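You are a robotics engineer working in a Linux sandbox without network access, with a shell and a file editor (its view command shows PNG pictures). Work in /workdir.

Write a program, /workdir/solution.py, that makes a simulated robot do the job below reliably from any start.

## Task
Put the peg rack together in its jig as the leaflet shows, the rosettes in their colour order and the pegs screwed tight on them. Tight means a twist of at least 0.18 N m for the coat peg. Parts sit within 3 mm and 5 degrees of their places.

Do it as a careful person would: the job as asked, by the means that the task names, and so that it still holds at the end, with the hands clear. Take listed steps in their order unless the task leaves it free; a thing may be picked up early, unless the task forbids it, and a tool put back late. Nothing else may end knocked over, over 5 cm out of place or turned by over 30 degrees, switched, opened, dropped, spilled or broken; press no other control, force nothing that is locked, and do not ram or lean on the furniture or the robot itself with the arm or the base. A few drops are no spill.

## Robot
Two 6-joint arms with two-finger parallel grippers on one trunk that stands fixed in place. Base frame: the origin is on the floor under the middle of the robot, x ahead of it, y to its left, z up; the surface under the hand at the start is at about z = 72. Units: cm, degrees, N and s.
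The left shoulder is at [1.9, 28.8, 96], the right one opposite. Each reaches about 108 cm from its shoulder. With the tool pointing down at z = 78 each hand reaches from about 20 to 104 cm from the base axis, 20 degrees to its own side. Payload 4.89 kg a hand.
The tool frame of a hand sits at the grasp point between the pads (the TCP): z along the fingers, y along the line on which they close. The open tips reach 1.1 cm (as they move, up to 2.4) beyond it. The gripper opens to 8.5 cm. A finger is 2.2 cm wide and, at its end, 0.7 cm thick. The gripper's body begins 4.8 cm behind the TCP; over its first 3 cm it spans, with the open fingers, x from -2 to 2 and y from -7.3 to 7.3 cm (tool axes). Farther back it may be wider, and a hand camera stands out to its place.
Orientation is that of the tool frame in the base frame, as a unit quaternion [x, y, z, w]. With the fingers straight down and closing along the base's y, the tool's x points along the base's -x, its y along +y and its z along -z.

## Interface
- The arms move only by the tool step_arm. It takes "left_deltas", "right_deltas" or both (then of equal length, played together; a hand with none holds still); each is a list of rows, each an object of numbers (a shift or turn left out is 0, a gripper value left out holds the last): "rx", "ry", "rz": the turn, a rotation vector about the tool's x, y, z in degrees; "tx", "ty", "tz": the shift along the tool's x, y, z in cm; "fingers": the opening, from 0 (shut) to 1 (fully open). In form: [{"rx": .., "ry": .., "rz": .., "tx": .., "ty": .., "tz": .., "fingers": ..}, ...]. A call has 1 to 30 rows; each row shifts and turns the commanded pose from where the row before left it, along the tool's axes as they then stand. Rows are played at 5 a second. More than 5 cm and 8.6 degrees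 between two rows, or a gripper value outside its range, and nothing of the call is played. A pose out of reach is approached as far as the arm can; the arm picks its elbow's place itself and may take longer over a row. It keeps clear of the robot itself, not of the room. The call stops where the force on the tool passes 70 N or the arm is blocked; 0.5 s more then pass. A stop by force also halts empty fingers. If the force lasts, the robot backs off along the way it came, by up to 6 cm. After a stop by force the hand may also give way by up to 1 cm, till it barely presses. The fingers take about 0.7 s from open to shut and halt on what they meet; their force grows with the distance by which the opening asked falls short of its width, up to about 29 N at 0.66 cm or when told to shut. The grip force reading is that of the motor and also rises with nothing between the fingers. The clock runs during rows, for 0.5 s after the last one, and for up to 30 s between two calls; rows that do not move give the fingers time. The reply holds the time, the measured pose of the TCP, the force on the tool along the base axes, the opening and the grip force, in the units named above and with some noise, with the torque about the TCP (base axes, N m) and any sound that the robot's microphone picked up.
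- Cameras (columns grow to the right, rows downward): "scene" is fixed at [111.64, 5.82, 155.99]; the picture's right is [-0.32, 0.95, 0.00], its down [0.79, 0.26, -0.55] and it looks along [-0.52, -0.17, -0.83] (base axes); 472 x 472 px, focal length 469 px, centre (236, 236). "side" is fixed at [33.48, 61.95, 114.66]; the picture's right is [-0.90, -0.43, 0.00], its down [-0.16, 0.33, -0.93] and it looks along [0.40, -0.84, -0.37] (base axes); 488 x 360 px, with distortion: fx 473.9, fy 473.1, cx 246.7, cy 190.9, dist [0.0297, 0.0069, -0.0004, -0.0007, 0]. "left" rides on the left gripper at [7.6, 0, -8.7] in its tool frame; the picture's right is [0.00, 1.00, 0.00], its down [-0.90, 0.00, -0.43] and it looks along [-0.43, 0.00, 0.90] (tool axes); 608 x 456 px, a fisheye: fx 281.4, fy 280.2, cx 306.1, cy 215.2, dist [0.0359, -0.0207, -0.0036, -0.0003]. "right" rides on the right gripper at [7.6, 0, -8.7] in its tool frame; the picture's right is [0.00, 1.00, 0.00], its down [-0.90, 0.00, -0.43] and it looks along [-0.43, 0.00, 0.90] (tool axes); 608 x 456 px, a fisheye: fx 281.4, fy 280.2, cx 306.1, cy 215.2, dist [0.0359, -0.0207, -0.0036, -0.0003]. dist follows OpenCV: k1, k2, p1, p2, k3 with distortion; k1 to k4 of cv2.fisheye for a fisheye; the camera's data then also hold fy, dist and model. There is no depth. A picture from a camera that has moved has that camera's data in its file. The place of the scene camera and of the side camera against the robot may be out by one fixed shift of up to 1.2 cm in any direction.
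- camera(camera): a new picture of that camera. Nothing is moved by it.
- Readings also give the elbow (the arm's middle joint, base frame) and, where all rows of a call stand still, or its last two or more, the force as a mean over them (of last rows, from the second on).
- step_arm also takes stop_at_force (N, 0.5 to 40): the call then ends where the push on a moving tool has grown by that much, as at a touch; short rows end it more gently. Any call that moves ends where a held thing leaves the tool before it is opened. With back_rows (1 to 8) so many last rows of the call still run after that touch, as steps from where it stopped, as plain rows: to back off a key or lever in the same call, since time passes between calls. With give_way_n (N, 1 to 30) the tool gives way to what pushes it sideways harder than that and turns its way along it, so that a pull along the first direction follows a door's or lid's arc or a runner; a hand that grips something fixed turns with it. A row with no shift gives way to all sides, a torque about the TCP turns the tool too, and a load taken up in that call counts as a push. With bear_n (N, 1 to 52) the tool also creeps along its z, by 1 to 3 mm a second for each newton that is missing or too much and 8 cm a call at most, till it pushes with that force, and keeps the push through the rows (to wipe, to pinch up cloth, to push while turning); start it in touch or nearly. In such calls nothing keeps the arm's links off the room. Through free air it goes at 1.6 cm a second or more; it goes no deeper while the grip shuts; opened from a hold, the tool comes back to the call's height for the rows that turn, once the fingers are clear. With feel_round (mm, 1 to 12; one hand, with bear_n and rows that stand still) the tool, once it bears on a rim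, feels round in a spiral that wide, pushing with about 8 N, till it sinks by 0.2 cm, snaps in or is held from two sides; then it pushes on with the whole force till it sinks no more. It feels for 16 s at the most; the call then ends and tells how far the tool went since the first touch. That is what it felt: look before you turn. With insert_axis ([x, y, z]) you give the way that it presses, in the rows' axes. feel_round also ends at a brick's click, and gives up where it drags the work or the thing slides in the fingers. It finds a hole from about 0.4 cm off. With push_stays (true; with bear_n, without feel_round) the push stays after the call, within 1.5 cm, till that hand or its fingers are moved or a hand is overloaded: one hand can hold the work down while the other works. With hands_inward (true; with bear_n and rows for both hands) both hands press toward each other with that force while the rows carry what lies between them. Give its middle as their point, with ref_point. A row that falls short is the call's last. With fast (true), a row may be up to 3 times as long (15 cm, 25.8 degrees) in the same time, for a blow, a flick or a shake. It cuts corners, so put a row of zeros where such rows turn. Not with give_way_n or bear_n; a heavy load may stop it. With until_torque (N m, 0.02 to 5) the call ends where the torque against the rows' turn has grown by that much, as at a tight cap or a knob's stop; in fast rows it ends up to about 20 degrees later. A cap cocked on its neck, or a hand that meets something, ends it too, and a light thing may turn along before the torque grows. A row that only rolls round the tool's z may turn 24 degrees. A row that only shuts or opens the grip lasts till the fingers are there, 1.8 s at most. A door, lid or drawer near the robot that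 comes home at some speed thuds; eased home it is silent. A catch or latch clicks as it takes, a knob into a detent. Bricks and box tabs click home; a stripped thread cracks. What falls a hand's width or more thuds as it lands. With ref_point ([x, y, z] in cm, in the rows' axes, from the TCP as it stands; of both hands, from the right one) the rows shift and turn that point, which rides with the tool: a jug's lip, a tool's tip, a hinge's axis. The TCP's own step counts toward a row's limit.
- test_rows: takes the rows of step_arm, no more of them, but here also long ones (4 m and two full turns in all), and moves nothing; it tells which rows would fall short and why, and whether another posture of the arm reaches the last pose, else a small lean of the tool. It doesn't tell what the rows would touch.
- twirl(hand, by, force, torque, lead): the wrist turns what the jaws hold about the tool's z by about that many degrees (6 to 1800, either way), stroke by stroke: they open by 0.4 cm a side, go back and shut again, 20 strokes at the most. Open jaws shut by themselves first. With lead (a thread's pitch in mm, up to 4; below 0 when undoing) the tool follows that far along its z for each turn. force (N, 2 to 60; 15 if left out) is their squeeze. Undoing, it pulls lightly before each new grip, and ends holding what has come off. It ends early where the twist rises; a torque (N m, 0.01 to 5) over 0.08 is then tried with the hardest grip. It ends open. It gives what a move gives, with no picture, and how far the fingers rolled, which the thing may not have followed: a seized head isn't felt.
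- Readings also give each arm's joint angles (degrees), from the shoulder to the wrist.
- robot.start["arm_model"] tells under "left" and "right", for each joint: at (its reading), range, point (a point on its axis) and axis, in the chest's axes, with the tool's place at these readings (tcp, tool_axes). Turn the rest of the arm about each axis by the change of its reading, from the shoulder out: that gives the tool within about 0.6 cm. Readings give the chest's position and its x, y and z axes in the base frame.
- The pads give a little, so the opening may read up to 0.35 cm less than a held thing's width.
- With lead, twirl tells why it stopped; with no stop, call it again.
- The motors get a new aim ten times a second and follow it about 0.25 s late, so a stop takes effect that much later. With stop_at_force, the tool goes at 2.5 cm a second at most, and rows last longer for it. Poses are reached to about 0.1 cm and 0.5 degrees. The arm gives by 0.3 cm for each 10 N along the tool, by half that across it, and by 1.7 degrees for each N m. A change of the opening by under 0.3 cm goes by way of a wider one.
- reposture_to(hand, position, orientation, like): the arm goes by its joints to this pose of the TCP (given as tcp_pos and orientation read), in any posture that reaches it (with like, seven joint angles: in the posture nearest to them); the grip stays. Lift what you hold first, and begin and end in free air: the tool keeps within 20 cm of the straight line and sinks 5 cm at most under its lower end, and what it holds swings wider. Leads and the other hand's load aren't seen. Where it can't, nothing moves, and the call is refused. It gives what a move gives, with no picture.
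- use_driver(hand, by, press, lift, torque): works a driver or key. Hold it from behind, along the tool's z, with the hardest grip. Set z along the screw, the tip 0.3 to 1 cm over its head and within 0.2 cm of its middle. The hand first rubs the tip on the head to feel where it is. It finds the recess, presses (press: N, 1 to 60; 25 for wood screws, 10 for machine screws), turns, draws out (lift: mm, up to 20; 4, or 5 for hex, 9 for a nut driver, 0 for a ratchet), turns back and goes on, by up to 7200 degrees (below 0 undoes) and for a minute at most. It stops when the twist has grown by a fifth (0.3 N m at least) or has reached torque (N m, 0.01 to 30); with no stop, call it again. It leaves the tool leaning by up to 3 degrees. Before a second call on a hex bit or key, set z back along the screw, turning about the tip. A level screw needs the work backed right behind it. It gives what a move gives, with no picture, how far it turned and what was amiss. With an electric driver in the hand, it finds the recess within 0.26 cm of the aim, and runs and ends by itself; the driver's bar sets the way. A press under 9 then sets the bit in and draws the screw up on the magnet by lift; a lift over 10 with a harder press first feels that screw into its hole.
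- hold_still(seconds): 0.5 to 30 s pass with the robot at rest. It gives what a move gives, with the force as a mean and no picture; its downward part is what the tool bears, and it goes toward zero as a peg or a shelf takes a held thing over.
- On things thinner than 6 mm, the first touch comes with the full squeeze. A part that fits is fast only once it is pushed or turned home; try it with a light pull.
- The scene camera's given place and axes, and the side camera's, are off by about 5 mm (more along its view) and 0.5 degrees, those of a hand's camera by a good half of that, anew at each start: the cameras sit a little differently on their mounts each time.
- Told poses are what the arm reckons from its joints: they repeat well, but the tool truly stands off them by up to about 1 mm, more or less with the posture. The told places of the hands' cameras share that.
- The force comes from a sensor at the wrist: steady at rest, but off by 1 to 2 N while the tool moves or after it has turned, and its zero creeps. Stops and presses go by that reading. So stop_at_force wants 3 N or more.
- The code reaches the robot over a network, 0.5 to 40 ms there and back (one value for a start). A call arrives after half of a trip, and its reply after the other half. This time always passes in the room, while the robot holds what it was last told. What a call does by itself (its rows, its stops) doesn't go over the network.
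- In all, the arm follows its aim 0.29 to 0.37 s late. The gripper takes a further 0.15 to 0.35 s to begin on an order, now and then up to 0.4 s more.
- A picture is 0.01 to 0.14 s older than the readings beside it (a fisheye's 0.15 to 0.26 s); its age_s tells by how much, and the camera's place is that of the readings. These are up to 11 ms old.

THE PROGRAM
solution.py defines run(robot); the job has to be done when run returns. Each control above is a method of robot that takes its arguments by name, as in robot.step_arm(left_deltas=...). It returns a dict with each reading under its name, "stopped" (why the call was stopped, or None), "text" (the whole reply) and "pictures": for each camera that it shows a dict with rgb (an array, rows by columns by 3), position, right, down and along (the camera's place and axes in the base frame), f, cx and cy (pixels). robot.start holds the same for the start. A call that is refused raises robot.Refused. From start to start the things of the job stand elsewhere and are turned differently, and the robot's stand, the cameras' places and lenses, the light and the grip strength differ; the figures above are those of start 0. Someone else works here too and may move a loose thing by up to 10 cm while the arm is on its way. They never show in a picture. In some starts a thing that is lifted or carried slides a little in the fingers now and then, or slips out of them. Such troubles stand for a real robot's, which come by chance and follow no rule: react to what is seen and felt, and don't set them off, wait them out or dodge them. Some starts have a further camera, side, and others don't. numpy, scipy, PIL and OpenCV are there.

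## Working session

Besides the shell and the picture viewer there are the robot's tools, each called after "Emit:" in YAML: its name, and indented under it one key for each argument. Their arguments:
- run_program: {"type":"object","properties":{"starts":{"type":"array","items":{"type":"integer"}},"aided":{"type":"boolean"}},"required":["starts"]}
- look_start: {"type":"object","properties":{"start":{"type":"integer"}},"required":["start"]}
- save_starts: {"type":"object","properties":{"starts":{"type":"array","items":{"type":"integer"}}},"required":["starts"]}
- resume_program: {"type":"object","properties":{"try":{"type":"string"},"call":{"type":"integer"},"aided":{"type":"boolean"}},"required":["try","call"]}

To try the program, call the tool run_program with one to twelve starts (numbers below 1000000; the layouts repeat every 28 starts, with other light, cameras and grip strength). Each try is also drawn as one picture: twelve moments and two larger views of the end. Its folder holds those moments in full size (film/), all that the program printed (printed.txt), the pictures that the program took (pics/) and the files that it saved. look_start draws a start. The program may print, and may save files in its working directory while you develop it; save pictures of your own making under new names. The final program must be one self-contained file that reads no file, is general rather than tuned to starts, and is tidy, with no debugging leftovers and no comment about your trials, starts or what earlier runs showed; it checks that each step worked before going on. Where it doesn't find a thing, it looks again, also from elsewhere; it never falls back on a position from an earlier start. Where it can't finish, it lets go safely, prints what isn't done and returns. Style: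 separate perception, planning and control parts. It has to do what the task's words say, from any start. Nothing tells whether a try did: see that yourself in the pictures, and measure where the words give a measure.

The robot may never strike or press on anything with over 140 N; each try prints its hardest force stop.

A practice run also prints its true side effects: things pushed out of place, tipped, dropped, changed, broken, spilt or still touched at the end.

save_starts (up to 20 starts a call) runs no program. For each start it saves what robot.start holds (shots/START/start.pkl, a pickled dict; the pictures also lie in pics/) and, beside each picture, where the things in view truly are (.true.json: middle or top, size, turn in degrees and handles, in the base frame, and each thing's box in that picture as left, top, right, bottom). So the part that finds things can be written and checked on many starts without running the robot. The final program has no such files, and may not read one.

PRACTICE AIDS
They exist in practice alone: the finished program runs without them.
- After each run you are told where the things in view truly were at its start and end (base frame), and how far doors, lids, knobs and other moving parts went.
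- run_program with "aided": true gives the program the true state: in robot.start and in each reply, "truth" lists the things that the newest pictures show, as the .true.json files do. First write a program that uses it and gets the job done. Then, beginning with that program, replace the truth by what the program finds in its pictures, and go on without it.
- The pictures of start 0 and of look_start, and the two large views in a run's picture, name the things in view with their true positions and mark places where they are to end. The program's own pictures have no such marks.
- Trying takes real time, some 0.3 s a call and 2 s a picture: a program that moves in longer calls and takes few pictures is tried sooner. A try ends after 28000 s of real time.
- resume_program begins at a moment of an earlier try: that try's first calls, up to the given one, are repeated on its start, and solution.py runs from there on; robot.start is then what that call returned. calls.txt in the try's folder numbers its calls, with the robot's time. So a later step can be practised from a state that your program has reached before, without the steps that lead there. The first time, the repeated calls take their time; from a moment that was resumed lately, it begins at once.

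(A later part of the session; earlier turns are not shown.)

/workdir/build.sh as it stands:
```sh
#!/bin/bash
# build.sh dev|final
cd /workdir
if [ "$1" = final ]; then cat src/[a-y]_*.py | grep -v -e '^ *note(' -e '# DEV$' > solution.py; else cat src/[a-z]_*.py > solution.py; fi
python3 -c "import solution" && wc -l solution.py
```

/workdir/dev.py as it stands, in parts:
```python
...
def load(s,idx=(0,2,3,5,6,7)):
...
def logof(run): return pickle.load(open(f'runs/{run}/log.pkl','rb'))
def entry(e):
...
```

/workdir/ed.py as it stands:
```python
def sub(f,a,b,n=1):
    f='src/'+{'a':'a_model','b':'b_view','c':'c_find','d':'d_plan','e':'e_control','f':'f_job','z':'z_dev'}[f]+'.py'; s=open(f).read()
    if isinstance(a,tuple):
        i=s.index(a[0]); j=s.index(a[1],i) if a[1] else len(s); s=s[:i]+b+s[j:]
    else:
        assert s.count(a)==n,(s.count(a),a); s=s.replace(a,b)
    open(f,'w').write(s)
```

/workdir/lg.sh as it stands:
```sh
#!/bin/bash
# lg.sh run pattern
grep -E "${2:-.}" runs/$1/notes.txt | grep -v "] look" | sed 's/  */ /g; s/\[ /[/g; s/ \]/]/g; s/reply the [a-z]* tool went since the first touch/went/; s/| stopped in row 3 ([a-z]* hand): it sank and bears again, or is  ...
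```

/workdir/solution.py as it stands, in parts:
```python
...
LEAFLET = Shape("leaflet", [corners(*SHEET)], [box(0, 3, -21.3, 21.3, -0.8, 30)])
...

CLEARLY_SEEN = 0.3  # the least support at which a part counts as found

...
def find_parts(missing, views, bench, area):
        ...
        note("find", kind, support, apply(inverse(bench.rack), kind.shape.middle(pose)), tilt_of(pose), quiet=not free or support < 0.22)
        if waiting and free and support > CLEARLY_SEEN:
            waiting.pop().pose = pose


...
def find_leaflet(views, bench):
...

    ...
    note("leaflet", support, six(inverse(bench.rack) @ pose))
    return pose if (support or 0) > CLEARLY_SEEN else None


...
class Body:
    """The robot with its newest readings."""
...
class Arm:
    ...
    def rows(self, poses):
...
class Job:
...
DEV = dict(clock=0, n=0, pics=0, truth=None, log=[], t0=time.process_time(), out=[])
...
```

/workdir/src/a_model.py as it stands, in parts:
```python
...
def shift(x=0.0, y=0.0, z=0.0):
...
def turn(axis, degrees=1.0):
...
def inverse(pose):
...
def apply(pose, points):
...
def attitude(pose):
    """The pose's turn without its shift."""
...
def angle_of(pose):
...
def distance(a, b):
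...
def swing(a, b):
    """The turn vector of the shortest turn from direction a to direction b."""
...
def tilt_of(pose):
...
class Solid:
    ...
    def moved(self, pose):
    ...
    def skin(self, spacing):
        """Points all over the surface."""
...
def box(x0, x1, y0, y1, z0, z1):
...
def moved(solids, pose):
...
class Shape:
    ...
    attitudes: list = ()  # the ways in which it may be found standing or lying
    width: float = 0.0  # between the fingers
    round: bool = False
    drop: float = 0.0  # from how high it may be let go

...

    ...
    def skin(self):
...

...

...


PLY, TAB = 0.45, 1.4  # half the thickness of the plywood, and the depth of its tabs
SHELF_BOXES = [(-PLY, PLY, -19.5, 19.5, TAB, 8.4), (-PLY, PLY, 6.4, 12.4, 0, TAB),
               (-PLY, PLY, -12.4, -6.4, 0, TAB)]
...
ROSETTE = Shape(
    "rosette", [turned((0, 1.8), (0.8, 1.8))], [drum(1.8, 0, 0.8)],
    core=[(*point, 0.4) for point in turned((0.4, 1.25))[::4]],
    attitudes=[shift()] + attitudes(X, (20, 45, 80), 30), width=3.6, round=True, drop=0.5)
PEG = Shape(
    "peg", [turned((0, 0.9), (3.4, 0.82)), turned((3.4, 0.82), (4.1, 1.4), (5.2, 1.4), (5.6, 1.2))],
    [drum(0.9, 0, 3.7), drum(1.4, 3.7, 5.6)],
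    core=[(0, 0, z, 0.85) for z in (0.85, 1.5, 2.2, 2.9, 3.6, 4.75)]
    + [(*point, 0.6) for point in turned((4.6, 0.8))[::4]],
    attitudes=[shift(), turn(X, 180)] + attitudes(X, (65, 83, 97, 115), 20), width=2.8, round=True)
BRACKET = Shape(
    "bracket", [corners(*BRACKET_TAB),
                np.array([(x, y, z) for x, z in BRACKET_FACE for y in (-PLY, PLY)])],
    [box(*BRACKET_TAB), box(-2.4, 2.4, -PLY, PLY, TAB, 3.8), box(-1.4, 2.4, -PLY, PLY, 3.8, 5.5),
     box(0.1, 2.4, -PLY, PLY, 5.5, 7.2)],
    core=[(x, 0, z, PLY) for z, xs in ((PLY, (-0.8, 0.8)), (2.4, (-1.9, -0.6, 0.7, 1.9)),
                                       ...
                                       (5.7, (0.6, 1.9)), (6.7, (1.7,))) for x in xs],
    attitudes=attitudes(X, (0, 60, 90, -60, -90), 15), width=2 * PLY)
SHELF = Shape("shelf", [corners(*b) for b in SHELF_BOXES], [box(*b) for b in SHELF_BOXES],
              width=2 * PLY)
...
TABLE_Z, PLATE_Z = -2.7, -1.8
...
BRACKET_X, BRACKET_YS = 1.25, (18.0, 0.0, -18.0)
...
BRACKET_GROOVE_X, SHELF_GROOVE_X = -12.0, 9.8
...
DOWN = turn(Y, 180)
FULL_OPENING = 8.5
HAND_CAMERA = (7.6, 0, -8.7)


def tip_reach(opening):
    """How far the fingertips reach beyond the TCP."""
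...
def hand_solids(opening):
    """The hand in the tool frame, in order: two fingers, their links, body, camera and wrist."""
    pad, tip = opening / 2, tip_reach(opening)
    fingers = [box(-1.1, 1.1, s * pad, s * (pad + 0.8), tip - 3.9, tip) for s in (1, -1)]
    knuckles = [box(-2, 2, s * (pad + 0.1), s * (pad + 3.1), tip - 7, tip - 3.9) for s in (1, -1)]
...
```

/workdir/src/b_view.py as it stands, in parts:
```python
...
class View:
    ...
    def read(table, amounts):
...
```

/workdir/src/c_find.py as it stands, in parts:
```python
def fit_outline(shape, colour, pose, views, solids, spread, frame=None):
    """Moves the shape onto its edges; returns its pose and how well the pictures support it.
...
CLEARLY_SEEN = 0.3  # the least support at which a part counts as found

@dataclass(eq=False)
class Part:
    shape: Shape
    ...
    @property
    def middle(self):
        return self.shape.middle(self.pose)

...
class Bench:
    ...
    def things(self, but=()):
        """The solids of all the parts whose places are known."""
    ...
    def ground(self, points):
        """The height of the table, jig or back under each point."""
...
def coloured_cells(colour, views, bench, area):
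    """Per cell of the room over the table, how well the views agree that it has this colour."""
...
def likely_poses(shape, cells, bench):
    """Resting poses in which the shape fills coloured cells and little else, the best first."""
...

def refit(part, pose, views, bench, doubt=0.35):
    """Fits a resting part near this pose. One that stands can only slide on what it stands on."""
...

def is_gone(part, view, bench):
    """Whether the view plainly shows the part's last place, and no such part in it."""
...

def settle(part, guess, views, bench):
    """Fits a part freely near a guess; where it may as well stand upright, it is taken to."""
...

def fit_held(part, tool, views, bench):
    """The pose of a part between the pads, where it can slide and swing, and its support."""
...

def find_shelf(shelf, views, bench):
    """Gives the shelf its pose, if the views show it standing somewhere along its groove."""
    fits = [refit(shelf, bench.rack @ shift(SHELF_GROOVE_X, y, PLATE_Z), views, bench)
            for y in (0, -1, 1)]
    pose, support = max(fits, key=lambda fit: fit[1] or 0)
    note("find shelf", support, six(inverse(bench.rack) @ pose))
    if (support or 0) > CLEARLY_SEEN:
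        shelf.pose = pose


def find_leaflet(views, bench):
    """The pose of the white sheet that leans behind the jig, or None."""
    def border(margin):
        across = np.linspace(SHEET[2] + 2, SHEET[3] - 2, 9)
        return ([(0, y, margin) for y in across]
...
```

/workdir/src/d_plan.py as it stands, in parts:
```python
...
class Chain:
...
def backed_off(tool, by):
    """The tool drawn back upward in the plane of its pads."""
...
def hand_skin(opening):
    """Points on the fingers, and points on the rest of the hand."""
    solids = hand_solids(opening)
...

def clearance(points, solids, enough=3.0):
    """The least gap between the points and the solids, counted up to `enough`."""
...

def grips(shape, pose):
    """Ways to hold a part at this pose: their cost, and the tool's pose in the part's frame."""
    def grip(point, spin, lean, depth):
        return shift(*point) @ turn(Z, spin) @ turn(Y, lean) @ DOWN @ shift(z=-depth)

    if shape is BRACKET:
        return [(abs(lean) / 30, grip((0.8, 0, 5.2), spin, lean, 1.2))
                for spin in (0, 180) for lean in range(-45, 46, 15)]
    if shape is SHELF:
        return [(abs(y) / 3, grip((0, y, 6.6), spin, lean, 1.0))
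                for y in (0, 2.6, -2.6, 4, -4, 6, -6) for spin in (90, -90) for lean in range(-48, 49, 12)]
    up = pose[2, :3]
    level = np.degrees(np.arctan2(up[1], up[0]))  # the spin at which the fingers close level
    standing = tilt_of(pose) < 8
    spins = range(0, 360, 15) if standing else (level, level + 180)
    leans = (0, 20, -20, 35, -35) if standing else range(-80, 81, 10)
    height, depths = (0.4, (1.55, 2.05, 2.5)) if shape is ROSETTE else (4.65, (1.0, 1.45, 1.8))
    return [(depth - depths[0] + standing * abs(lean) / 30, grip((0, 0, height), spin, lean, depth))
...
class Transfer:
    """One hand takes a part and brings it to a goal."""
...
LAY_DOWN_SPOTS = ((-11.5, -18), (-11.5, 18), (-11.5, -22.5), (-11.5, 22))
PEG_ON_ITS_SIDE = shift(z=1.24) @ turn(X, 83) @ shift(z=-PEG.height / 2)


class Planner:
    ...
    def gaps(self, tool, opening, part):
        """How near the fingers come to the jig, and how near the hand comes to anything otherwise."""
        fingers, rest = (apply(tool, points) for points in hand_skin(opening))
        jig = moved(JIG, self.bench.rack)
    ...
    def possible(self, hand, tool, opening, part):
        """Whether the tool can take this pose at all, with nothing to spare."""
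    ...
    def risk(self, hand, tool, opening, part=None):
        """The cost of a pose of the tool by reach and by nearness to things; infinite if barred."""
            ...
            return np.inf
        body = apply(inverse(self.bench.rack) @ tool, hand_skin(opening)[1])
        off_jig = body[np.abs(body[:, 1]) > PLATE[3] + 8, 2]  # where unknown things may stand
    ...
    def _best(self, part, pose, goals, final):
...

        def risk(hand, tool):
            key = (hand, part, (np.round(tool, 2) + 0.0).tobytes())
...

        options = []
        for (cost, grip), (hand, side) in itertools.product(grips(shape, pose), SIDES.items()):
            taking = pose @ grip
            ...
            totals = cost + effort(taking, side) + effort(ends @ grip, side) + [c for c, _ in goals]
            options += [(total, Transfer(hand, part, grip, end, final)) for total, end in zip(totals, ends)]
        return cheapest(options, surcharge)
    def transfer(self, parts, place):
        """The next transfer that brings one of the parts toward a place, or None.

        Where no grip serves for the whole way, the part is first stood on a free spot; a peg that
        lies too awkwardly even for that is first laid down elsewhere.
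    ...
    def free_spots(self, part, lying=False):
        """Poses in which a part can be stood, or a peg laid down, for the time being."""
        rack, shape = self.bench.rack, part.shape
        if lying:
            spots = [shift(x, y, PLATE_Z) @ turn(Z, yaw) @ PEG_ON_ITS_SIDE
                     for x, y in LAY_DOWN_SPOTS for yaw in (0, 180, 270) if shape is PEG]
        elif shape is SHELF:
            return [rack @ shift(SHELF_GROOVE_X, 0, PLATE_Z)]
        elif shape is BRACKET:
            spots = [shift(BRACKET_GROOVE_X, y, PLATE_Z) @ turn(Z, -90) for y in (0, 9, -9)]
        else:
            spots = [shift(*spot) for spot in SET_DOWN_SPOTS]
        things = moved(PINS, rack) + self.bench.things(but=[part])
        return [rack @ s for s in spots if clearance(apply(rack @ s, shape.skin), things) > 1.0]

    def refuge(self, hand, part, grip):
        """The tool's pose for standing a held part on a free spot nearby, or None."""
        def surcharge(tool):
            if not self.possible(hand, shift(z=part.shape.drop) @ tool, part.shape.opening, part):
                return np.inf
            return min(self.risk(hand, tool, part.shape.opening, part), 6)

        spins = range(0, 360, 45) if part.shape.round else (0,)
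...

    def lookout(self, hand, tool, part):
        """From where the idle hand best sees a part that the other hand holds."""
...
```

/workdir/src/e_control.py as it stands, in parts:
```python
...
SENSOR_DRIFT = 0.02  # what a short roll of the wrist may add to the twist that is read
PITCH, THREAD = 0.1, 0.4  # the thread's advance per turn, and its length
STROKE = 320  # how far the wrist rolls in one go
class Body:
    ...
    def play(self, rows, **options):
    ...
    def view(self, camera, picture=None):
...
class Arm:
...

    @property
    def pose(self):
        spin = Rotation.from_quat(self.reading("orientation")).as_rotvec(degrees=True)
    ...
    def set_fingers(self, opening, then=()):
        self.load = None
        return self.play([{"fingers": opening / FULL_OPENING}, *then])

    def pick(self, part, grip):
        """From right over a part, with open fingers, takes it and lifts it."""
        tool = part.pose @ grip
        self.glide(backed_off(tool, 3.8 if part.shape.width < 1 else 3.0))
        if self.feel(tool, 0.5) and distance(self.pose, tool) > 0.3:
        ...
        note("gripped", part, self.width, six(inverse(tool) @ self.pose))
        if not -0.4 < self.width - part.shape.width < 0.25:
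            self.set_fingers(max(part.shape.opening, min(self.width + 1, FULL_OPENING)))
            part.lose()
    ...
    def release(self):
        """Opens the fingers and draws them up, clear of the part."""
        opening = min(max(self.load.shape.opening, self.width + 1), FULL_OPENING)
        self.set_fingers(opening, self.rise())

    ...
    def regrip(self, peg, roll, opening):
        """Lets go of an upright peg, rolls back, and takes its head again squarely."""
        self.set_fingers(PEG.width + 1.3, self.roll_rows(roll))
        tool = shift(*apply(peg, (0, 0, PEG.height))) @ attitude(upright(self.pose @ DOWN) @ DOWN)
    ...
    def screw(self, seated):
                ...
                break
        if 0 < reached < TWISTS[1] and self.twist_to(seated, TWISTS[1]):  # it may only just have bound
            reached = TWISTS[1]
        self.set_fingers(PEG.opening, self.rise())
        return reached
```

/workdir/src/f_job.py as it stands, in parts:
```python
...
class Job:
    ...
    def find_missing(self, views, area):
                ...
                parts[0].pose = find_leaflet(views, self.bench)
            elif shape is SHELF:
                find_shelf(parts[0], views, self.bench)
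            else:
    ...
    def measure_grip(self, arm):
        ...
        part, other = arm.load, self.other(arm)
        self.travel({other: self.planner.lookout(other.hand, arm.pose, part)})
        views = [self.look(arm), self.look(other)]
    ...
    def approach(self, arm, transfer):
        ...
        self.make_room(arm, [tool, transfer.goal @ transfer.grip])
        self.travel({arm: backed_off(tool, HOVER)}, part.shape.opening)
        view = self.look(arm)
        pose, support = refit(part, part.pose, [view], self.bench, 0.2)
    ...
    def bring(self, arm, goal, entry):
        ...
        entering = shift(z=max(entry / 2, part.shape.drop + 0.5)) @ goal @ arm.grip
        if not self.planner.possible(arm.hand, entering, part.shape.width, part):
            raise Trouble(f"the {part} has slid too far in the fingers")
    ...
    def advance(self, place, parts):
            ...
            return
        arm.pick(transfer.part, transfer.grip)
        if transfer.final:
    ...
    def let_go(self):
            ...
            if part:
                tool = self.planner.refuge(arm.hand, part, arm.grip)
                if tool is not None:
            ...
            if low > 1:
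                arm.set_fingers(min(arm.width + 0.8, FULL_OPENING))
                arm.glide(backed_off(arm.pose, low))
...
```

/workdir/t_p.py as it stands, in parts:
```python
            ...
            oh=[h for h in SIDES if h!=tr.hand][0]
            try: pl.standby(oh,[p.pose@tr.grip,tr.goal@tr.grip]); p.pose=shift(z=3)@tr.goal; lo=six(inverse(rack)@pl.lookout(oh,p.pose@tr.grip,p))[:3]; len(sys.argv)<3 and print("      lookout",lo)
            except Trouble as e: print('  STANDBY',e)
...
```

```bash
cd /workdir && cp -r src tmp/src_v018 && cat > tmp/e.py <<'E'
from ed import sub
# --- weak grips
sub('e',('        if 0 < reached < TWISTS[1]','        self.set_fingers(PEG.opening'),'''        if 0 < reached < TWISTS[1]:  # a weak grip gives its most in one quick, long stroke
            self.regrip(seated, 0, 0.0)
            self.play(self.roll_rows(STROKE / 2))
''')
# --- width by grip
sub('a','''    width: float = 0.0  # between the fingers
''','')
sub('a',('    @property\n    def opening','    def middle'),'''    def width(self, grip):
        """How wide it is between the fingers, given the tool's pose in its frame."""
        return round(float(np.ptp(np.concatenate(self.pieces)[:, np.abs(grip[:3, 1]).argmax()])), 1)

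    def opening(self, grip):
        return self.width(grip) + FINGER_ROOM

''')
sub('a','''@dataclass(eq=False)
class Shape:''','''FINGER_ROOM = 1.8  # how much wider than a part the fingers open to go round it


@dataclass(eq=False)
class Shape:''')
sub('a',', width=3.6, round=True',', round=True')
sub('a',', width=2.8, round=True',', round=True')
sub('a','15), width=2 * PLY)','15), drop=0.6)')
sub('a','''              width=2 * PLY)''','''              core=[(0, y, z, PLY) for z, ys in ((PLY, (-11.9, -6.9, 6.9, 11.9)), (4.9, range(-19, 20, 2)),
                                                 (7.9, range(-19, 20, 2))) for y in ys],
              attitudes=[turn(Z, yaw) @ turn(Y, tilt) for yaw in range(-12, 13, 3)
                         for tilt in (0, 15, -15, 30, -30, 50, -50, 80)])''')
sub('e','PITCH, THREAD =','HEAD = 2.8  # a peg\'s width between the fingers\nPITCH, THREAD =')
s=open('src/e_control.py').read().replace('PEG.width','HEAD').replace('PEG.opening','HEAD + FINGER_ROOM'); open('src/e_control.py','w').write(s)
sub('e','''        tool = part.pose @ grip
        self.glide(backed_off(tool, 3.8 if part.shape.width < 1 else 3.0))''','''        tool, width = part.pose @ grip, part.shape.width(grip)
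        self.glide(backed_off(tool, 3.8 if width < 1 else 3.0))''')
sub('e','self.width - part.shape.width < 0.25','self.width - width < 0.25')
sub('e','self.set_fingers(max(part.shape.opening, min(self.width + 1, FULL_OPENING)))','self.set_fingers(max(width + FINGER_ROOM, self.width + 1))')
sub('e','''        opening = min(max(self.load.shape.opening, self.width + 1), FULL_OPENING)
        self.set_fingers(opening, self.rise())''','''        self.set_fingers(self.width + FINGER_ROOM, self.rise())''')
sub('e','{"fingers": opening / FULL_OPENING}, *then]','{"fingers": min(opening / FULL_OPENING, 1.0)}, *then]')
sub('f','arm.set_fingers(min(arm.width + 0.8, FULL_OPENING))','arm.set_fingers(arm.width + 0.8)')
sub('f','part.shape.opening)\n        view','part.shape.opening(transfer.grip))\n        view')
sub('f','entering, part.shape.width, part)','entering, part.shape.width(arm.grip), part)')
sub('d',('    """Points on the fingers, and','def clearance'),'''    """Points on the fingers, both as they are and closed on a part, and on the rest of the hand."""
    solids = hand_solids(max(opening - FINGER_ROOM, 0))[:2] + hand_solids(opening)
    return (np.concatenate([solid.skin(0.6) for solid in solids[:4]]),
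            np.concatenate([solid.skin(1.4) for solid in solids[4:]]))


''')
sub('d',('    if shape is BRACKET:\n        return [(abs(lean)','    if shape is SHELF:\n        return [(abs(y)'),'''    if shape is BRACKET:
        by_faces = [(abs(lean) / 30, grip((0.8, 0, 5.2), spin, lean, 1.2))
                    for spin in (0, 180) for lean in range(-45, 46, 15)]
        by_edges = [(3 - reach, turn(Z, face)
                     @ grip((0, 1.1 * np.cos(slant) - reach, 1.15 + 1.1 * np.sin(slant)), 90,
                            np.degrees(slant), tip_reach(4.8)) @ turn(Z, roll))
                    for face in (0, 180) for roll in (0, 180) for reach in (0.15, 0.35, 0.8)
                    for slant in np.radians(range(30, 121, 15))]
        return by_faces + by_edges * (tilt_of(pose) > 25)
''')
sub('d',('        def risk(hand, tool):','        options = []'),'''        def risk(transfer, at):
            key = (transfer.hand, part, (np.round(at @ transfer.grip, 2) + 0.0).tobytes())
            if key not in self.known:
                self.known[key] = self.risk(transfer.hand, at @ transfer.grip, shape.opening(transfer.grip), part)
            return self.known[key]

        def surcharge(transfer):
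            cost = risk(transfer, pose)
            return cost if cost == np.inf else cost + risk(transfer, shift(z=shape.drop) @ transfer.goal)

''')
sub('d',('        if lying:\n','        else:\n            spots = [shift(*spot)'),'''        if lying:
            spots = [shift(x, y, PLATE_Z + height) @ turn(Z, yaw) @ turn(X, tilt) @ shift(z=-shape.height / 2)
                     for x, y in LAY_DOWN_SPOTS for yaw in range(0, 360, 90)
                     for height, tilt in LYING.get(shape, ())]
        elif shape is SHELF:
            return [rack @ shift(SHELF_GROOVE_X, 0, PLATE_Z)]
        elif shape is BRACKET:
            spots = [shift(BRACKET_GROOVE_X, y, PLATE_Z) @ turn(Z, yaw) for y in (0, 9, -9) for yaw in (90, -90)]
''')
sub('d','PEG_ON_ITS_SIDE = shift(z=1.24) @ turn(X, 83) @ shift(z=-PEG.height / 2)\n','LYING = {PEG: [(1.24, 83)], BRACKET: [(PLY, 90), (PLY, -90)]}  # the middle\'s height, and the tilt\n')
sub('d','a part can be stood, or a peg laid down, for','a part can be stood, or laid down, for')
sub('d','free spot; a peg that','free spot; one that')
sub('d','''        def surcharge(tool):
            if not self.possible(hand, shift(z=part.shape.drop) @ tool, part.shape.opening, part):
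                return np.inf
            return min(self.risk(hand, tool, part.shape.opening, part), 6)
''','''        def surcharge(tool):
            leaving = (hand, shift(z=part.shape.drop) @ tool, part.shape.opening(grip), part)
            return min(self.risk(*leaving), 6) if self.possible(*leaving) else np.inf
''')
sub('d','(4.65, (1.0, 1.45, 1.8))','(4.65, (1.0, 1.3, 1.55, 1.8))')
# --- finding
sub('c',('def refit(','def is_gone('),'''def fit_resting(part, pose, views, bench, spread):
    """Fits a part that no hand holds. The long shelf shows its turns about all but its length well."""
    spread = np.multiply(spread, (1, 1, 1, 0.15, 1, 0.15) if part.shape is SHELF else 1)
    frame = shift(*part.shape.middle(pose)) @ attitude(bench.rack)
    return fit_outline(part.shape, part.colour, pose, views, bench.solids(but=[part]), spread, frame)


def refit(part, pose, views, bench, doubt=0.35):
    """Fits a resting part near this pose. One that rests level can only slide on what bears it."""
    if np.abs(pose[2, :3]).max() < 1 - 1e-8:
        spread = (doubt, doubt, 0.1, 3, 3, 8)
    elif part.shape is SHELF and abs((inverse(bench.rack) @ pose)[0, 3] - SHELF_GROOVE_X) < 0.15:
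        spread = (0.02, doubt, 0, 0, 0, 0)
    else:
        spread = (doubt, doubt, 0, 0, 0, 0 if part.shape.round else 3)
    return fit_resting(part, pose, views, bench, spread)


''')
sub('c',('def settle(','def fit_held('),'''def levelled(shape, pose, bench):
    """The pose close to this one in which the shape stands or lies flat on the ground, or None."""
    ups = [pose[:3, 2]] + [pose[:3, 1], -pose[:3, 1]] * (shape is BRACKET)
    righting = turn(swing(max(ups, key=lambda up: up[2]), Z))
    middle = shift(*shape.middle(pose))
    level = middle @ righting @ inverse(middle) @ pose
    balls = apply(level, np.array(shape.core)[:, :3])
    lift = (bench.ground(balls) + np.array(shape.core)[:, 3] - balls[:, 2]).max()
    return shift(z=lift) @ level if angle_of(righting) < 15 and abs(lift) < 0.5 else None


def settle(part, guess, views, bench):
    """Fits a part freely near a guess; where it may as well rest level, it is taken to."""
    views = sorted(views, key=lambda view: distance(view.pose, guess))[:6]
    pose, support = fit_resting(part, guess, views, bench, (0.35, 0.35, 0.3, 7, 7, 7))
    if support is None:
        return pose, 0.0
    if part.shape is ROSETTE and tilt_of(pose) > 90:
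        pose = pose @ shift(z=ROSETTE.height) @ turn(X, 180)
    level = levelled(part.shape, pose, bench)
    if level is not None:
        level, as_level = refit(part, level, views, bench, 0.25)
        if (as_level or 0) > 0.88 * support:
            return level, max(as_level, support) + 0.02
    return pose, support


''')
sub('c',('def find_shelf(','def find_leaflet('),'''def find_shelf(shelf, views, bench):
    """Gives the shelf its pose, if the views show it in its groove or else somewhere near that."""
    fits = [refit(shelf, bench.rack @ shift(SHELF_GROOVE_X, y, PLATE_Z), views, bench)
            for y in (0, -1, 1)]
    if shelf.last_seen is not None or max(support or 0 for _, support in fits) < CLEARLY_SEEN:
        cells = coloured_cells(shelf.colour, views, bench, box(-2, 24, -32, 32, -5, 10).moved(bench.rack))
        fits += [settle(shelf, guess, views, bench) for guess in likely_poses(SHELF, cells, bench)]
    pose, support = max(fits, key=lambda fit: fit[1] or 0)
    note("find shelf", support, six(inverse(bench.rack) @ pose))
    if (support or 0) > CLEARLY_SEEN:
        shelf.pose = pose


''')
E
python3 tmp/e.py; grep -n "\.width\b\|\.opening" src/*.py | grep -v "self.width\|arm.width\|m.width" | cut -c1-160; ./lg.sh 018_start207 'find shelf|leaflet'; cat > tmp/q.py <<'E'
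exec(open('t_p.py').read().split("if __name__")[0])
def note(*a,**k): pass
s,b,pl=mkplanner(15)
L=logof('018_start211'); e=[e for e in L if sum(p[3] for p in e['parts'])==8][0]
rng=np.random.default_rng(int(sys.argv[1]))
for trial in range(8):
  b,_=entry(e); pl.bench=b
  p=[p for p in b.parts if p.shape is BRACKET][trial%3]
  while 1:
    P=b.rack@shift(rng.uniform(-12,6),rng.uniform(-26,26),0)@turn(Z,rng.uniform(0,360))@turn(X,rng.choice([90,-90]))@shift(z=-3.6)
    sk=apply(P,BRACKET.skin); P=shift(z=b.ground(sk).max()-sk[:,2].min())@P
    if clearance(apply(P,BRACKET.skin),b.things(but=[p]))>0 and abs(BRACKET.middle(P)[2]-b.ground(BRACKET.middle(P)))<.5: break
  p.pose=P; print('at',apply(inverse(b.rack),p.middle),P[:2,2])
  for k in range(3):
    t=time.time(); tr=pl.transfer([p],b.rack@shift(BRACKET_X,18,-TAB))
    if tr is None: print('  none',time.time()-t); break
    f=lambda T:(np.int32(np.round(apply(inverse(b.rack)@T,tr.grip[:3,3]))).tolist(),round(180-tilt_of(T@tr.grip)))
    print('  ',round(pl.cost,1),tr.hand,BRACKET.width(tr.grip),f(p.pose),f(tr.goal),round(time.time()-t)); p.pose=tr.goal
    if tr.final: break
E
python3 tmp/q.py 0
```

```text
src/d_plan.py:189:                self.known[key] = self.risk(transfer.hand, at @ transfer.grip, shape.opening(transfer.grip), part)
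src/d_plan.py:246:            leaving = (hand, shift(z=part.shape.drop) @ tool, part.shape.opening(grip), part)
src/d_plan.py:293:        solids = self.bench.solids(but=[part]) + moved(hand_solids(part.shape.width), tool)
src/e_control.py:105:        tool, width = part.pose @ grip, part.shape.width(grip)
src/f_job.py:237:        self.travel({arm: backed_off(tool, HOVER)}, part.shape.opening(transfer.grip))
src/f_job.py:259:        if not self.planner.possible(arm.hand, entering, part.shape.width(arm.grip), part):
[19 p10 42s] find shelf 0.36 [9.82 -0.04 -1.8 0 0. 0.]
[19 p10 42s] leaflet 0.25 [16.58 6.42 -1.97 -0.3 22. 1.56]
[34 p20 84s] leaflet 0.33 [16.27 6.32 -1.97 -0.33 22. 1.68]
at [1.13 2.27 0.45] [-0.4  -0.92]
  none 5.567065238952637
at [-11.95  18.59  -1.35] [-0.21  0.98]
   9.2 left 4.8 ([-12, 18, 1], 45) ([-14, 9, 2], 45) 1
   0.6 left 0.9 ([-12, 8, 5], 0) ([2, 18, 5], 0) 0
at [  1.13 -16.87   0.45] [-0.76 -0.65]
  none 5.719035863876343
at [-5.09 25.85 -0.35] [0.12 0.99]
   10.8 left 4.8 ([-5, 26, 2], 45) ([-14, -9, 2], 45) 1
   1.3 left 0.9 ([-12, -10, 5], 0) ([2, 18, 5], 0) 0
at [ 2.99 14.93  0.45] [-1.    0.07]
   15.5 left 4.8 ([4, 15, 2], 0) ([-11, 21, 0], 0) 6
   9.2 left 4.8 ([-11, 22, 1], 45) ([-14, 9, 2], 45) 1
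   0.6 left 0.9 ([-12, 8, 5], 0) ([2, 18, 5], 0) 0
at [ 4.96 -7.01  0.45] [ 0.62 -0.79]
  none 5.597940921783447
at [  5.42 -25.24  -1.35] [-0.76 -0.66]
  none 5.606657028198242
at [  5.23 -18.26   0.45] [0.17 0.99]
  none 5.480858564376831
```

```bash
cd /workdir && cat > tmp/e.py <<'E'
from ed import sub
sub('a',('    def width(self, grip)','    def middle'),'')
sub('a','''FINGER_ROOM = 1.8  # how much wider than a part the fingers open to go round it


''','')
sub('a','FULL_OPENING = 8.5\n','FULL_OPENING = 8.5\nFINGER_ROOM = 1.8  # how much wider than a part the fingers open to go round it\nHALF_FINGER = 1.1\n')
sub('a','box(-1.1, 1.1, s * pad','box(-HALF_FINGER, HALF_FINGER, s * pad')
sub('d',('def grips(','@dataclass\nclass Transfer'),'''def grip_at(point, spin, lean, depth):
    """The tool's pose with this point between the pads, `depth` beyond the TCP."""
    return shift(*point) @ turn(Z, spin) @ turn(Y, lean) @ DOWN @ shift(z=-depth)


def edge_grips():
    """Ways to hold a fallen bracket, across its whole width or across its tab."""
    found = []
    for face, roll, lean, reach in itertools.product((0, 180), (0, 180), range(30, 136, 15), (0.15, 0.35, 0.8)):
        out, up = HALF_FINGER * np.cos(np.radians(lean)), HALF_FINGER * np.sin(np.radians(lean))
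        for width, z in ((4.8, TAB - 0.25 + up), (2.6, TAB - 0.25 - up - max(out, 0))):
            grip = grip_at((0, abs(out) - reach, z), 90, lean, tip_reach(width))
            found.append((3 - reach, width, turn(Z, face) @ grip @ turn(Z, roll)))
    return found


def grips(shape, pose):
    """Ways to hold a part at this pose: their cost, their width, and the tool's pose on the part."""
    if shape is BRACKET:
        by_faces = [(abs(lean) / 30, 2 * PLY, grip_at((0.8, 0, 5.2), spin, lean, 1.2))
                    for spin in (0, 180) for lean in range(-90, 91, 15)]
        return by_faces + edge_grips() * (tilt_of(pose) > 25)
    if shape is SHELF:
        return [(abs(y) / 3, 2 * PLY, grip_at((0, y, 6.6), spin, lean, 1.0))
                for y in (0, 2.6, -2.6, 4, -4, 6, -6) for spin in (90, -90) for lean in range(-48, 49, 12)]
    up = pose[2, :3]
    level = np.degrees(np.arctan2(up[1], up[0]))  # the spin at which the fingers close level
    standing = tilt_of(pose) < 8
    spins = range(0, 360, 15) if standing else (level, level + 180)
    leans = (0, 20, -20, 35, -35) if standing else range(-80, 81, 10)
    if shape is ROSETTE:
        width, height, depths = 3.6, 0.4, (1.55, 2.05, 2.5)
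    else:
        width, height, depths = HEAD, 4.65, (1.0,) if standing else (1.0, 1.3, 1.55, 1.8)
    return [(depth - depths[0] + standing * abs(lean) / 30, width, grip_at((0, 0, height), spin, lean, depth))
            for spin, lean, depth in itertools.product(spins, leans, depths)]


''')
sub('e','HEAD = 2.8  # a peg\'s width between the fingers\n','')
sub('a','SHELF_BOXES = ','HEAD = 2.8  # the width of a peg\'s head\nSHELF_BOXES = ')
sub('d','''part's frame
    goal:''','''part's frame
    width: float
    goal:''')
sub('d','shape.opening(transfer.grip)','transfer.width + FINGER_ROOM')
sub('d','for (cost, grip), (hand','for (cost, width, grip), (hand')
sub('d','Transfer(hand, part, grip, end','Transfer(hand, part, grip, width, end')
sub('d','def refuge(self, hand, part, grip)','def refuge(self, hand, part, grip, width)')
sub('d','part.shape.opening(grip)','width + FINGER_ROOM')
sub('d','def lookout(self, hand, tool, part)','def lookout(self, hand, tool, width, part)')
sub('d','hand_solids(part.shape.width)','hand_solids(width)')
sub('e','def pick(self, part, grip)','def pick(self, part, grip, width)')
sub('e','tool, width = part.pose @ grip, part.shape.width(grip)','tool = part.pose @ grip')
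sub('f','part.shape.opening(transfer.grip)','transfer.width + FINGER_ROOM')
sub('f','part.shape.width(arm.grip)','arm.width')
sub('f','lookout(other.hand, arm.pose, part)','lookout(other.hand, arm.pose, arm.width, part)')
sub('f','refuge(arm.hand, part, arm.grip)','refuge(arm.hand, part, arm.grip, arm.width)')
sub('f','arm.pick(transfer.part, transfer.grip)','arm.pick(transfer.part, transfer.grip, transfer.width)')
sub('d','for points in hand_skin(opening))','for points in hand_skin(round(opening, 1)))')
sub('d','hand_skin(opening)[1]','hand_skin(round(opening, 1))[1]')
E
python3 tmp/e.py; sed -i 's/BRACKET.width(tr.grip)/tr.width/' tmp/q.py; cp tmp/q.py t_flat.py; sed -i 's/pl.lookout(oh,p.pose@tr.grip,p)/pl.lookout(oh,p.pose@tr.grip,tr.width,p)/' t_p.py; python3 t_flat.py 0 & grep -h "\] leaflet" runs/01[258]*/notes.txt | awk '{printf "%s ",$5}'; echo; grep -h "\] sheet" runs/01[258]*/notes.txt | awk '{printf "%s ",$5}'; echo;  grep -h "\] order" runs/01[258]*/notes.txt | awk '{printf "%s/%s ",$5,$6}'; echo;  grep -h "find shelf" runs/01[258]*/notes.txt | awk '{printf "%s ",$6}'; wait
```

```text
0.56 0.52 0.57 0.48 0.35 0.59 0.65 0.55 0.54 0.33 0.29 0.32 0.38 0.29 0.44 0.38 0.61 0.5 0.54 0.43 0.48 0.37 0.53 0.58 0.61 0.55 0.25 0.33 0.59 0.64 
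0.39 0.52 0.57 0.57 0.5 0.52 0.61 0.38 0.44 0.28 0.31 0.52 0.47 0.37 0.39 0.6 0.54 0.53 0.46 0.37 0.38 0.58 0.44 0.64 0.37 0.59 0.62 
0.28/0.02 0.29/0.0 0.3/0.0 0.27/0.0 0.27/0.0 0.23/0.0 0.3/0.0 0.28/0.0 0.26/0.0 0.25/0.0 0.19/0.01 0.25/0.0 0.28/0.0 0.3/0.0 0.27/0.0 0.29/0.0 0.25/0.0 0.25/0.0 0.29/0.0 0.29/0.0 0.29/0.01 0.29/0.0 0.23/0.0 0.31/0.0 0.32/0.01 0.3/0.01 0.26/0.0 
0.35 0.38 0.02 0.03 0.04 0.03 0.05 0.39 0.38 0.35 0.03 0.03 0.04 0.03 0.04 0.36 0.39 0.36 0.37 0.34 0.37 0.33 0.39 0.36 0.38 0.38 0.37 0.39 0.4 0.36 0.37 0.41 0.33 0.39 0.36 0.41 0.4 at [1.13 2.27 0.45] [-0.4  -0.92]
  none 13.557598114013672
at [-11.95  18.59  -1.35] [-0.21  0.98]
   9.2 left 4.8 ([-12, 18, 1], 45) ([-14, 9, 2], 45) 1
   0.6 left 0.9 ([-12, 8, 5], 0) ([2, 18, 5], 0) 0
at [  1.13 -16.87   0.45] [-0.76 -0.65]
   19.7 right 2.6 ([4, -15, 2], 0) ([-11, 18, 1], 0) 14
   5.9 left 4.8 ([-11, 22, 1], 45) ([1, 20, 2], 45) 0
at [-5.09 25.85 -0.35] [0.12 0.99]
   10.8 left 4.8 ([-5, 26, 2], 45) ([-14, -9, 2], 45) 2
   1.3 left 0.9 ([-12, -10, 5], 0) ([2, 18, 5], 0) 0
at [ 2.99 14.93  0.45] [-1.    0.07]
   15.5 left 4.8 ([4, 15, 2], 0) ([-11, 21, 0], 0) 14
   9.2 left 4.8 ([-11, 22, 1], 45) ([-14, 9, 2], 45) 2
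   0.6 left 0.9 ([-12, 8, 5], 0) ([2, 18, 5], 0) 0
at [ 4.96 -7.01  0.45] [ 0.62 -0.79]
  none 13.917608499526978
at [  5.42 -25.24  -1.35] [-0.76 -0.66]
   18.0 right 2.6 ([8, -23, 1], 30) ([-9, -18, 1], 30) 13
   7.0 left 4.8 ([-11, -18, 1], 45) ([1, 20, 2], 45) 1
at [  5.23 -18.26   0.45] [0.17 0.99]
   17.3 right 2.6 ([5, -22, 2], 0) ([-11, 18, 0], 0) 14
   9.2 left 4.8 ([-11, 22, 1], 45) ([-14, 9, 2], 45) 2
   0.6 left 0.9 ([-12, 8, 5], 0) ([2, 18, 5], 0) 0
```

```bash
cd /workdir && cat > fp.py <<'E'
import pickle,sys,re,numpy as np,glob,collections
S=collections.defaultdict(list)
for run in sorted(sum([glob.glob(f'runs/{a}*') for a in sys.argv[1:]],[])):
    try: N=open(f'{run}/notes.txt').read().split('\n')
    except Exception: continue
    cnt=collections.Counter()
    for l in N:
        m=re.match(r'\[19 .*?\] find (\w+ )?(\w+) ([\d.]+) (\[.*\])',l)
        if m and m[2]!='shelf':
            cnt[m[1],m[2]]+=1
            true=cnt[m[1],m[2]]<={'peg':4,'bracket':3,'rosette':1}[m[2]]
            S[m[2],true].append((float(m[3]),run[14:],re.sub(' +',' ',m[4])))
for k,v in S.items(): print(k,len(v),sorted(v,reverse=not k[1])[:5])
E
python3 fp.py 012 015 018
```

```text
('bracket', True) 81 [(0.33, '48', '[-12. 8.98 1.8 ]'), (0.35, '202', '[-11.98 9.05 1.8 ]'), (0.36, '35', '[-11.93 -8.97 1.8 ]'), (0.36, '41', '[-12.05 -0.04 1.8 ]'), (0.37, '52', '[-11.98 9.04 1.8 ]')]
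('bracket', False) 5 [(0.28, '29', '[ 20.79 -22.51 0.9 ]'), (0.27, '29', '[ 20.79 -22.52 0.9 ]'), (0.27, '113', '[ 20.76 -22.55 0.9 ]'), (0.26, '113', '[ 20.83 -22.45 0.94]'), (0.24, '117', '[-14.03 -34.49 0.47]')]
('peg', True) 108 [(0.23, '69', '[ 12.05 -34.77 -1.41]'), (0.34, '35', '[ 4.28 -22.74 1. ]'), (0.35, '211', '[ 0.96 -27.01 1. ]'), (0.35, '48', '[-11.35 -23.57 1. ]'), (0.36, '204', '[-10.7 -19.41 1. ]')]
('rosette', True) 108 [(0.6, '207', '[-11.03 27.03 -0.4 ]'), (0.62, '102', '[-10.88 27.01 -0.4 ]'), (0.63, '103', '[-10.98 27. -0.4 ]'), (0.63, '202', '[-10.96 27.02 -0.4 ]'), (0.63, '206', '[-11.02 27.03 -0.4 ]')]
('rosette', False) 83 [(0.3, '59', '[ 3.08 17.3 1.28]'), (0.3, '113', '[ 3.07 17.38 1.34]'), (0.29, '37', '[ 3.06 16.6 1.54]'), (0.28, '110', '[ 9.09 -46.09 -0.77]'), (0.27, '211', '[ 8.52 -46.77 -0.64]')]
```

```bash
cd /workdir && cat > tmp/e.py <<'E'
from ed import sub
sub('c','CLEARLY_SEEN = 0.3  # the least support at which a part counts as found','# The least support at which a thing counts as found.\nCLEARLY_SEEN = {ROSETTE: 0.38, PEG: 0.26, BRACKET: 0.29, SHELF: 0.24, LEAFLET: 0.16}')
sub('c','free and support > CLEARLY_SEEN:','free and support > CLEARLY_SEEN[kind.shape]:')
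sub('c','''> CLEARLY_SEEN:
        shelf''','''> CLEARLY_SEEN[SHELF]:
        shelf''')
sub('c','> CLEARLY_SEEN else None','> CLEARLY_SEEN[LEAFLET] else None')
sub('f','> CLEARLY_SEEN else','> CLEARLY_SEEN[LEAFLET] else')
E
python3 tmp/e.py; cat > drop.py <<'E'

# ---- practice: the fingers open once on the way ----
DROPS = WHICH
_travel, _play = Job.travel, Body.play
def travel(self, ends, opening=None):
    rng = DEV.setdefault("rng", np.random.default_rng(int(self.body.robot.start["pictures"]["scene"]["rgb"].sum())))
    for arm in ends:
        if arm.load and distance(arm.pose, ends[arm]) > 3 and DROPS.get(arm.load.shape.name, 0) > 0 and arm.load not in DEV.setdefault("dropped", []):
            if rng.random() < {"shelf": 1, "bracket": .6}.get(arm.load.shape.name, .45):
                DROPS[arm.load.shape.name] -= 1; DEV["dropped"].append(arm.load); DEV["drop"] = (arm.hand, rng.random())
    return _travel(self, ends, opening)
def play(self, rows, **k):
    if DEV.get("drop"):
        hand, at = DEV.pop("drop"); R = rows[hand]; i = int(at * max(1, len(R) - 4))
        R[i]["fingers"] = (self.arms[hand].width + .8) / 8.5; R += [{"tx": 0.001} for _ in range(4)]; R[i + 4]["fingers"] = 0
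        note("DROP", self.arms[hand].load, i, len(R))
    return _play(self, rows, **k)
Job.travel, Body.play = travel, play
E
./build.sh dev; sed 's/WHICH/{"bracket": 1, "shelf": 1, "rosette": 1, "peg": 1}/' drop.py >> solution.py; python3 t_p.py 1 3 7 24 2>&1 | cut -c1-150
```

```text
1757 solution.py
L 1 [78.5  7. ]
  peg 4.4 right False [ 20 -23   3   5 -20  30] [  4 -24   4   0 -20   0] 2.3
L 3 [83.5  2. ]
  blue rosette 5.7 left False [-5 27  1  0  0  0] [ 1 -3  2  0  0  0] 11.8
  peg 3.1 left True [-10 -20   4   0   0   0] [-3 14  6  0  0  0] 2.4
  shelf 4.7 left True [ 10   5   6 -28  28  87] [  4   5   6 -28  28  87] 2.4
L 7 [83.5  7. ]
  peg 4.1 right False [ -2 -27   4   0   0   0] [ -8 -10   4   0   0   0] 11.9
  shelf 3.8 left True [ 10   4   6 -19 -19 -89] [  4   4   6 -19 -19 -89] 2.0
L 24 [83.5 -3. ]
  blue rosette 5.7 left False [-5 27  1  0  0  0] [1 3 2 0 0 0] 12.5
  peg 4.1 right False [-10 -24   4   0   0   0] [ -8 -10   4   0   0   0] 19.0
  shelf 5.5 right True [ 10  -6   6  19  19 -89] [  4  -6   6  19  19 -89] 2.6
```

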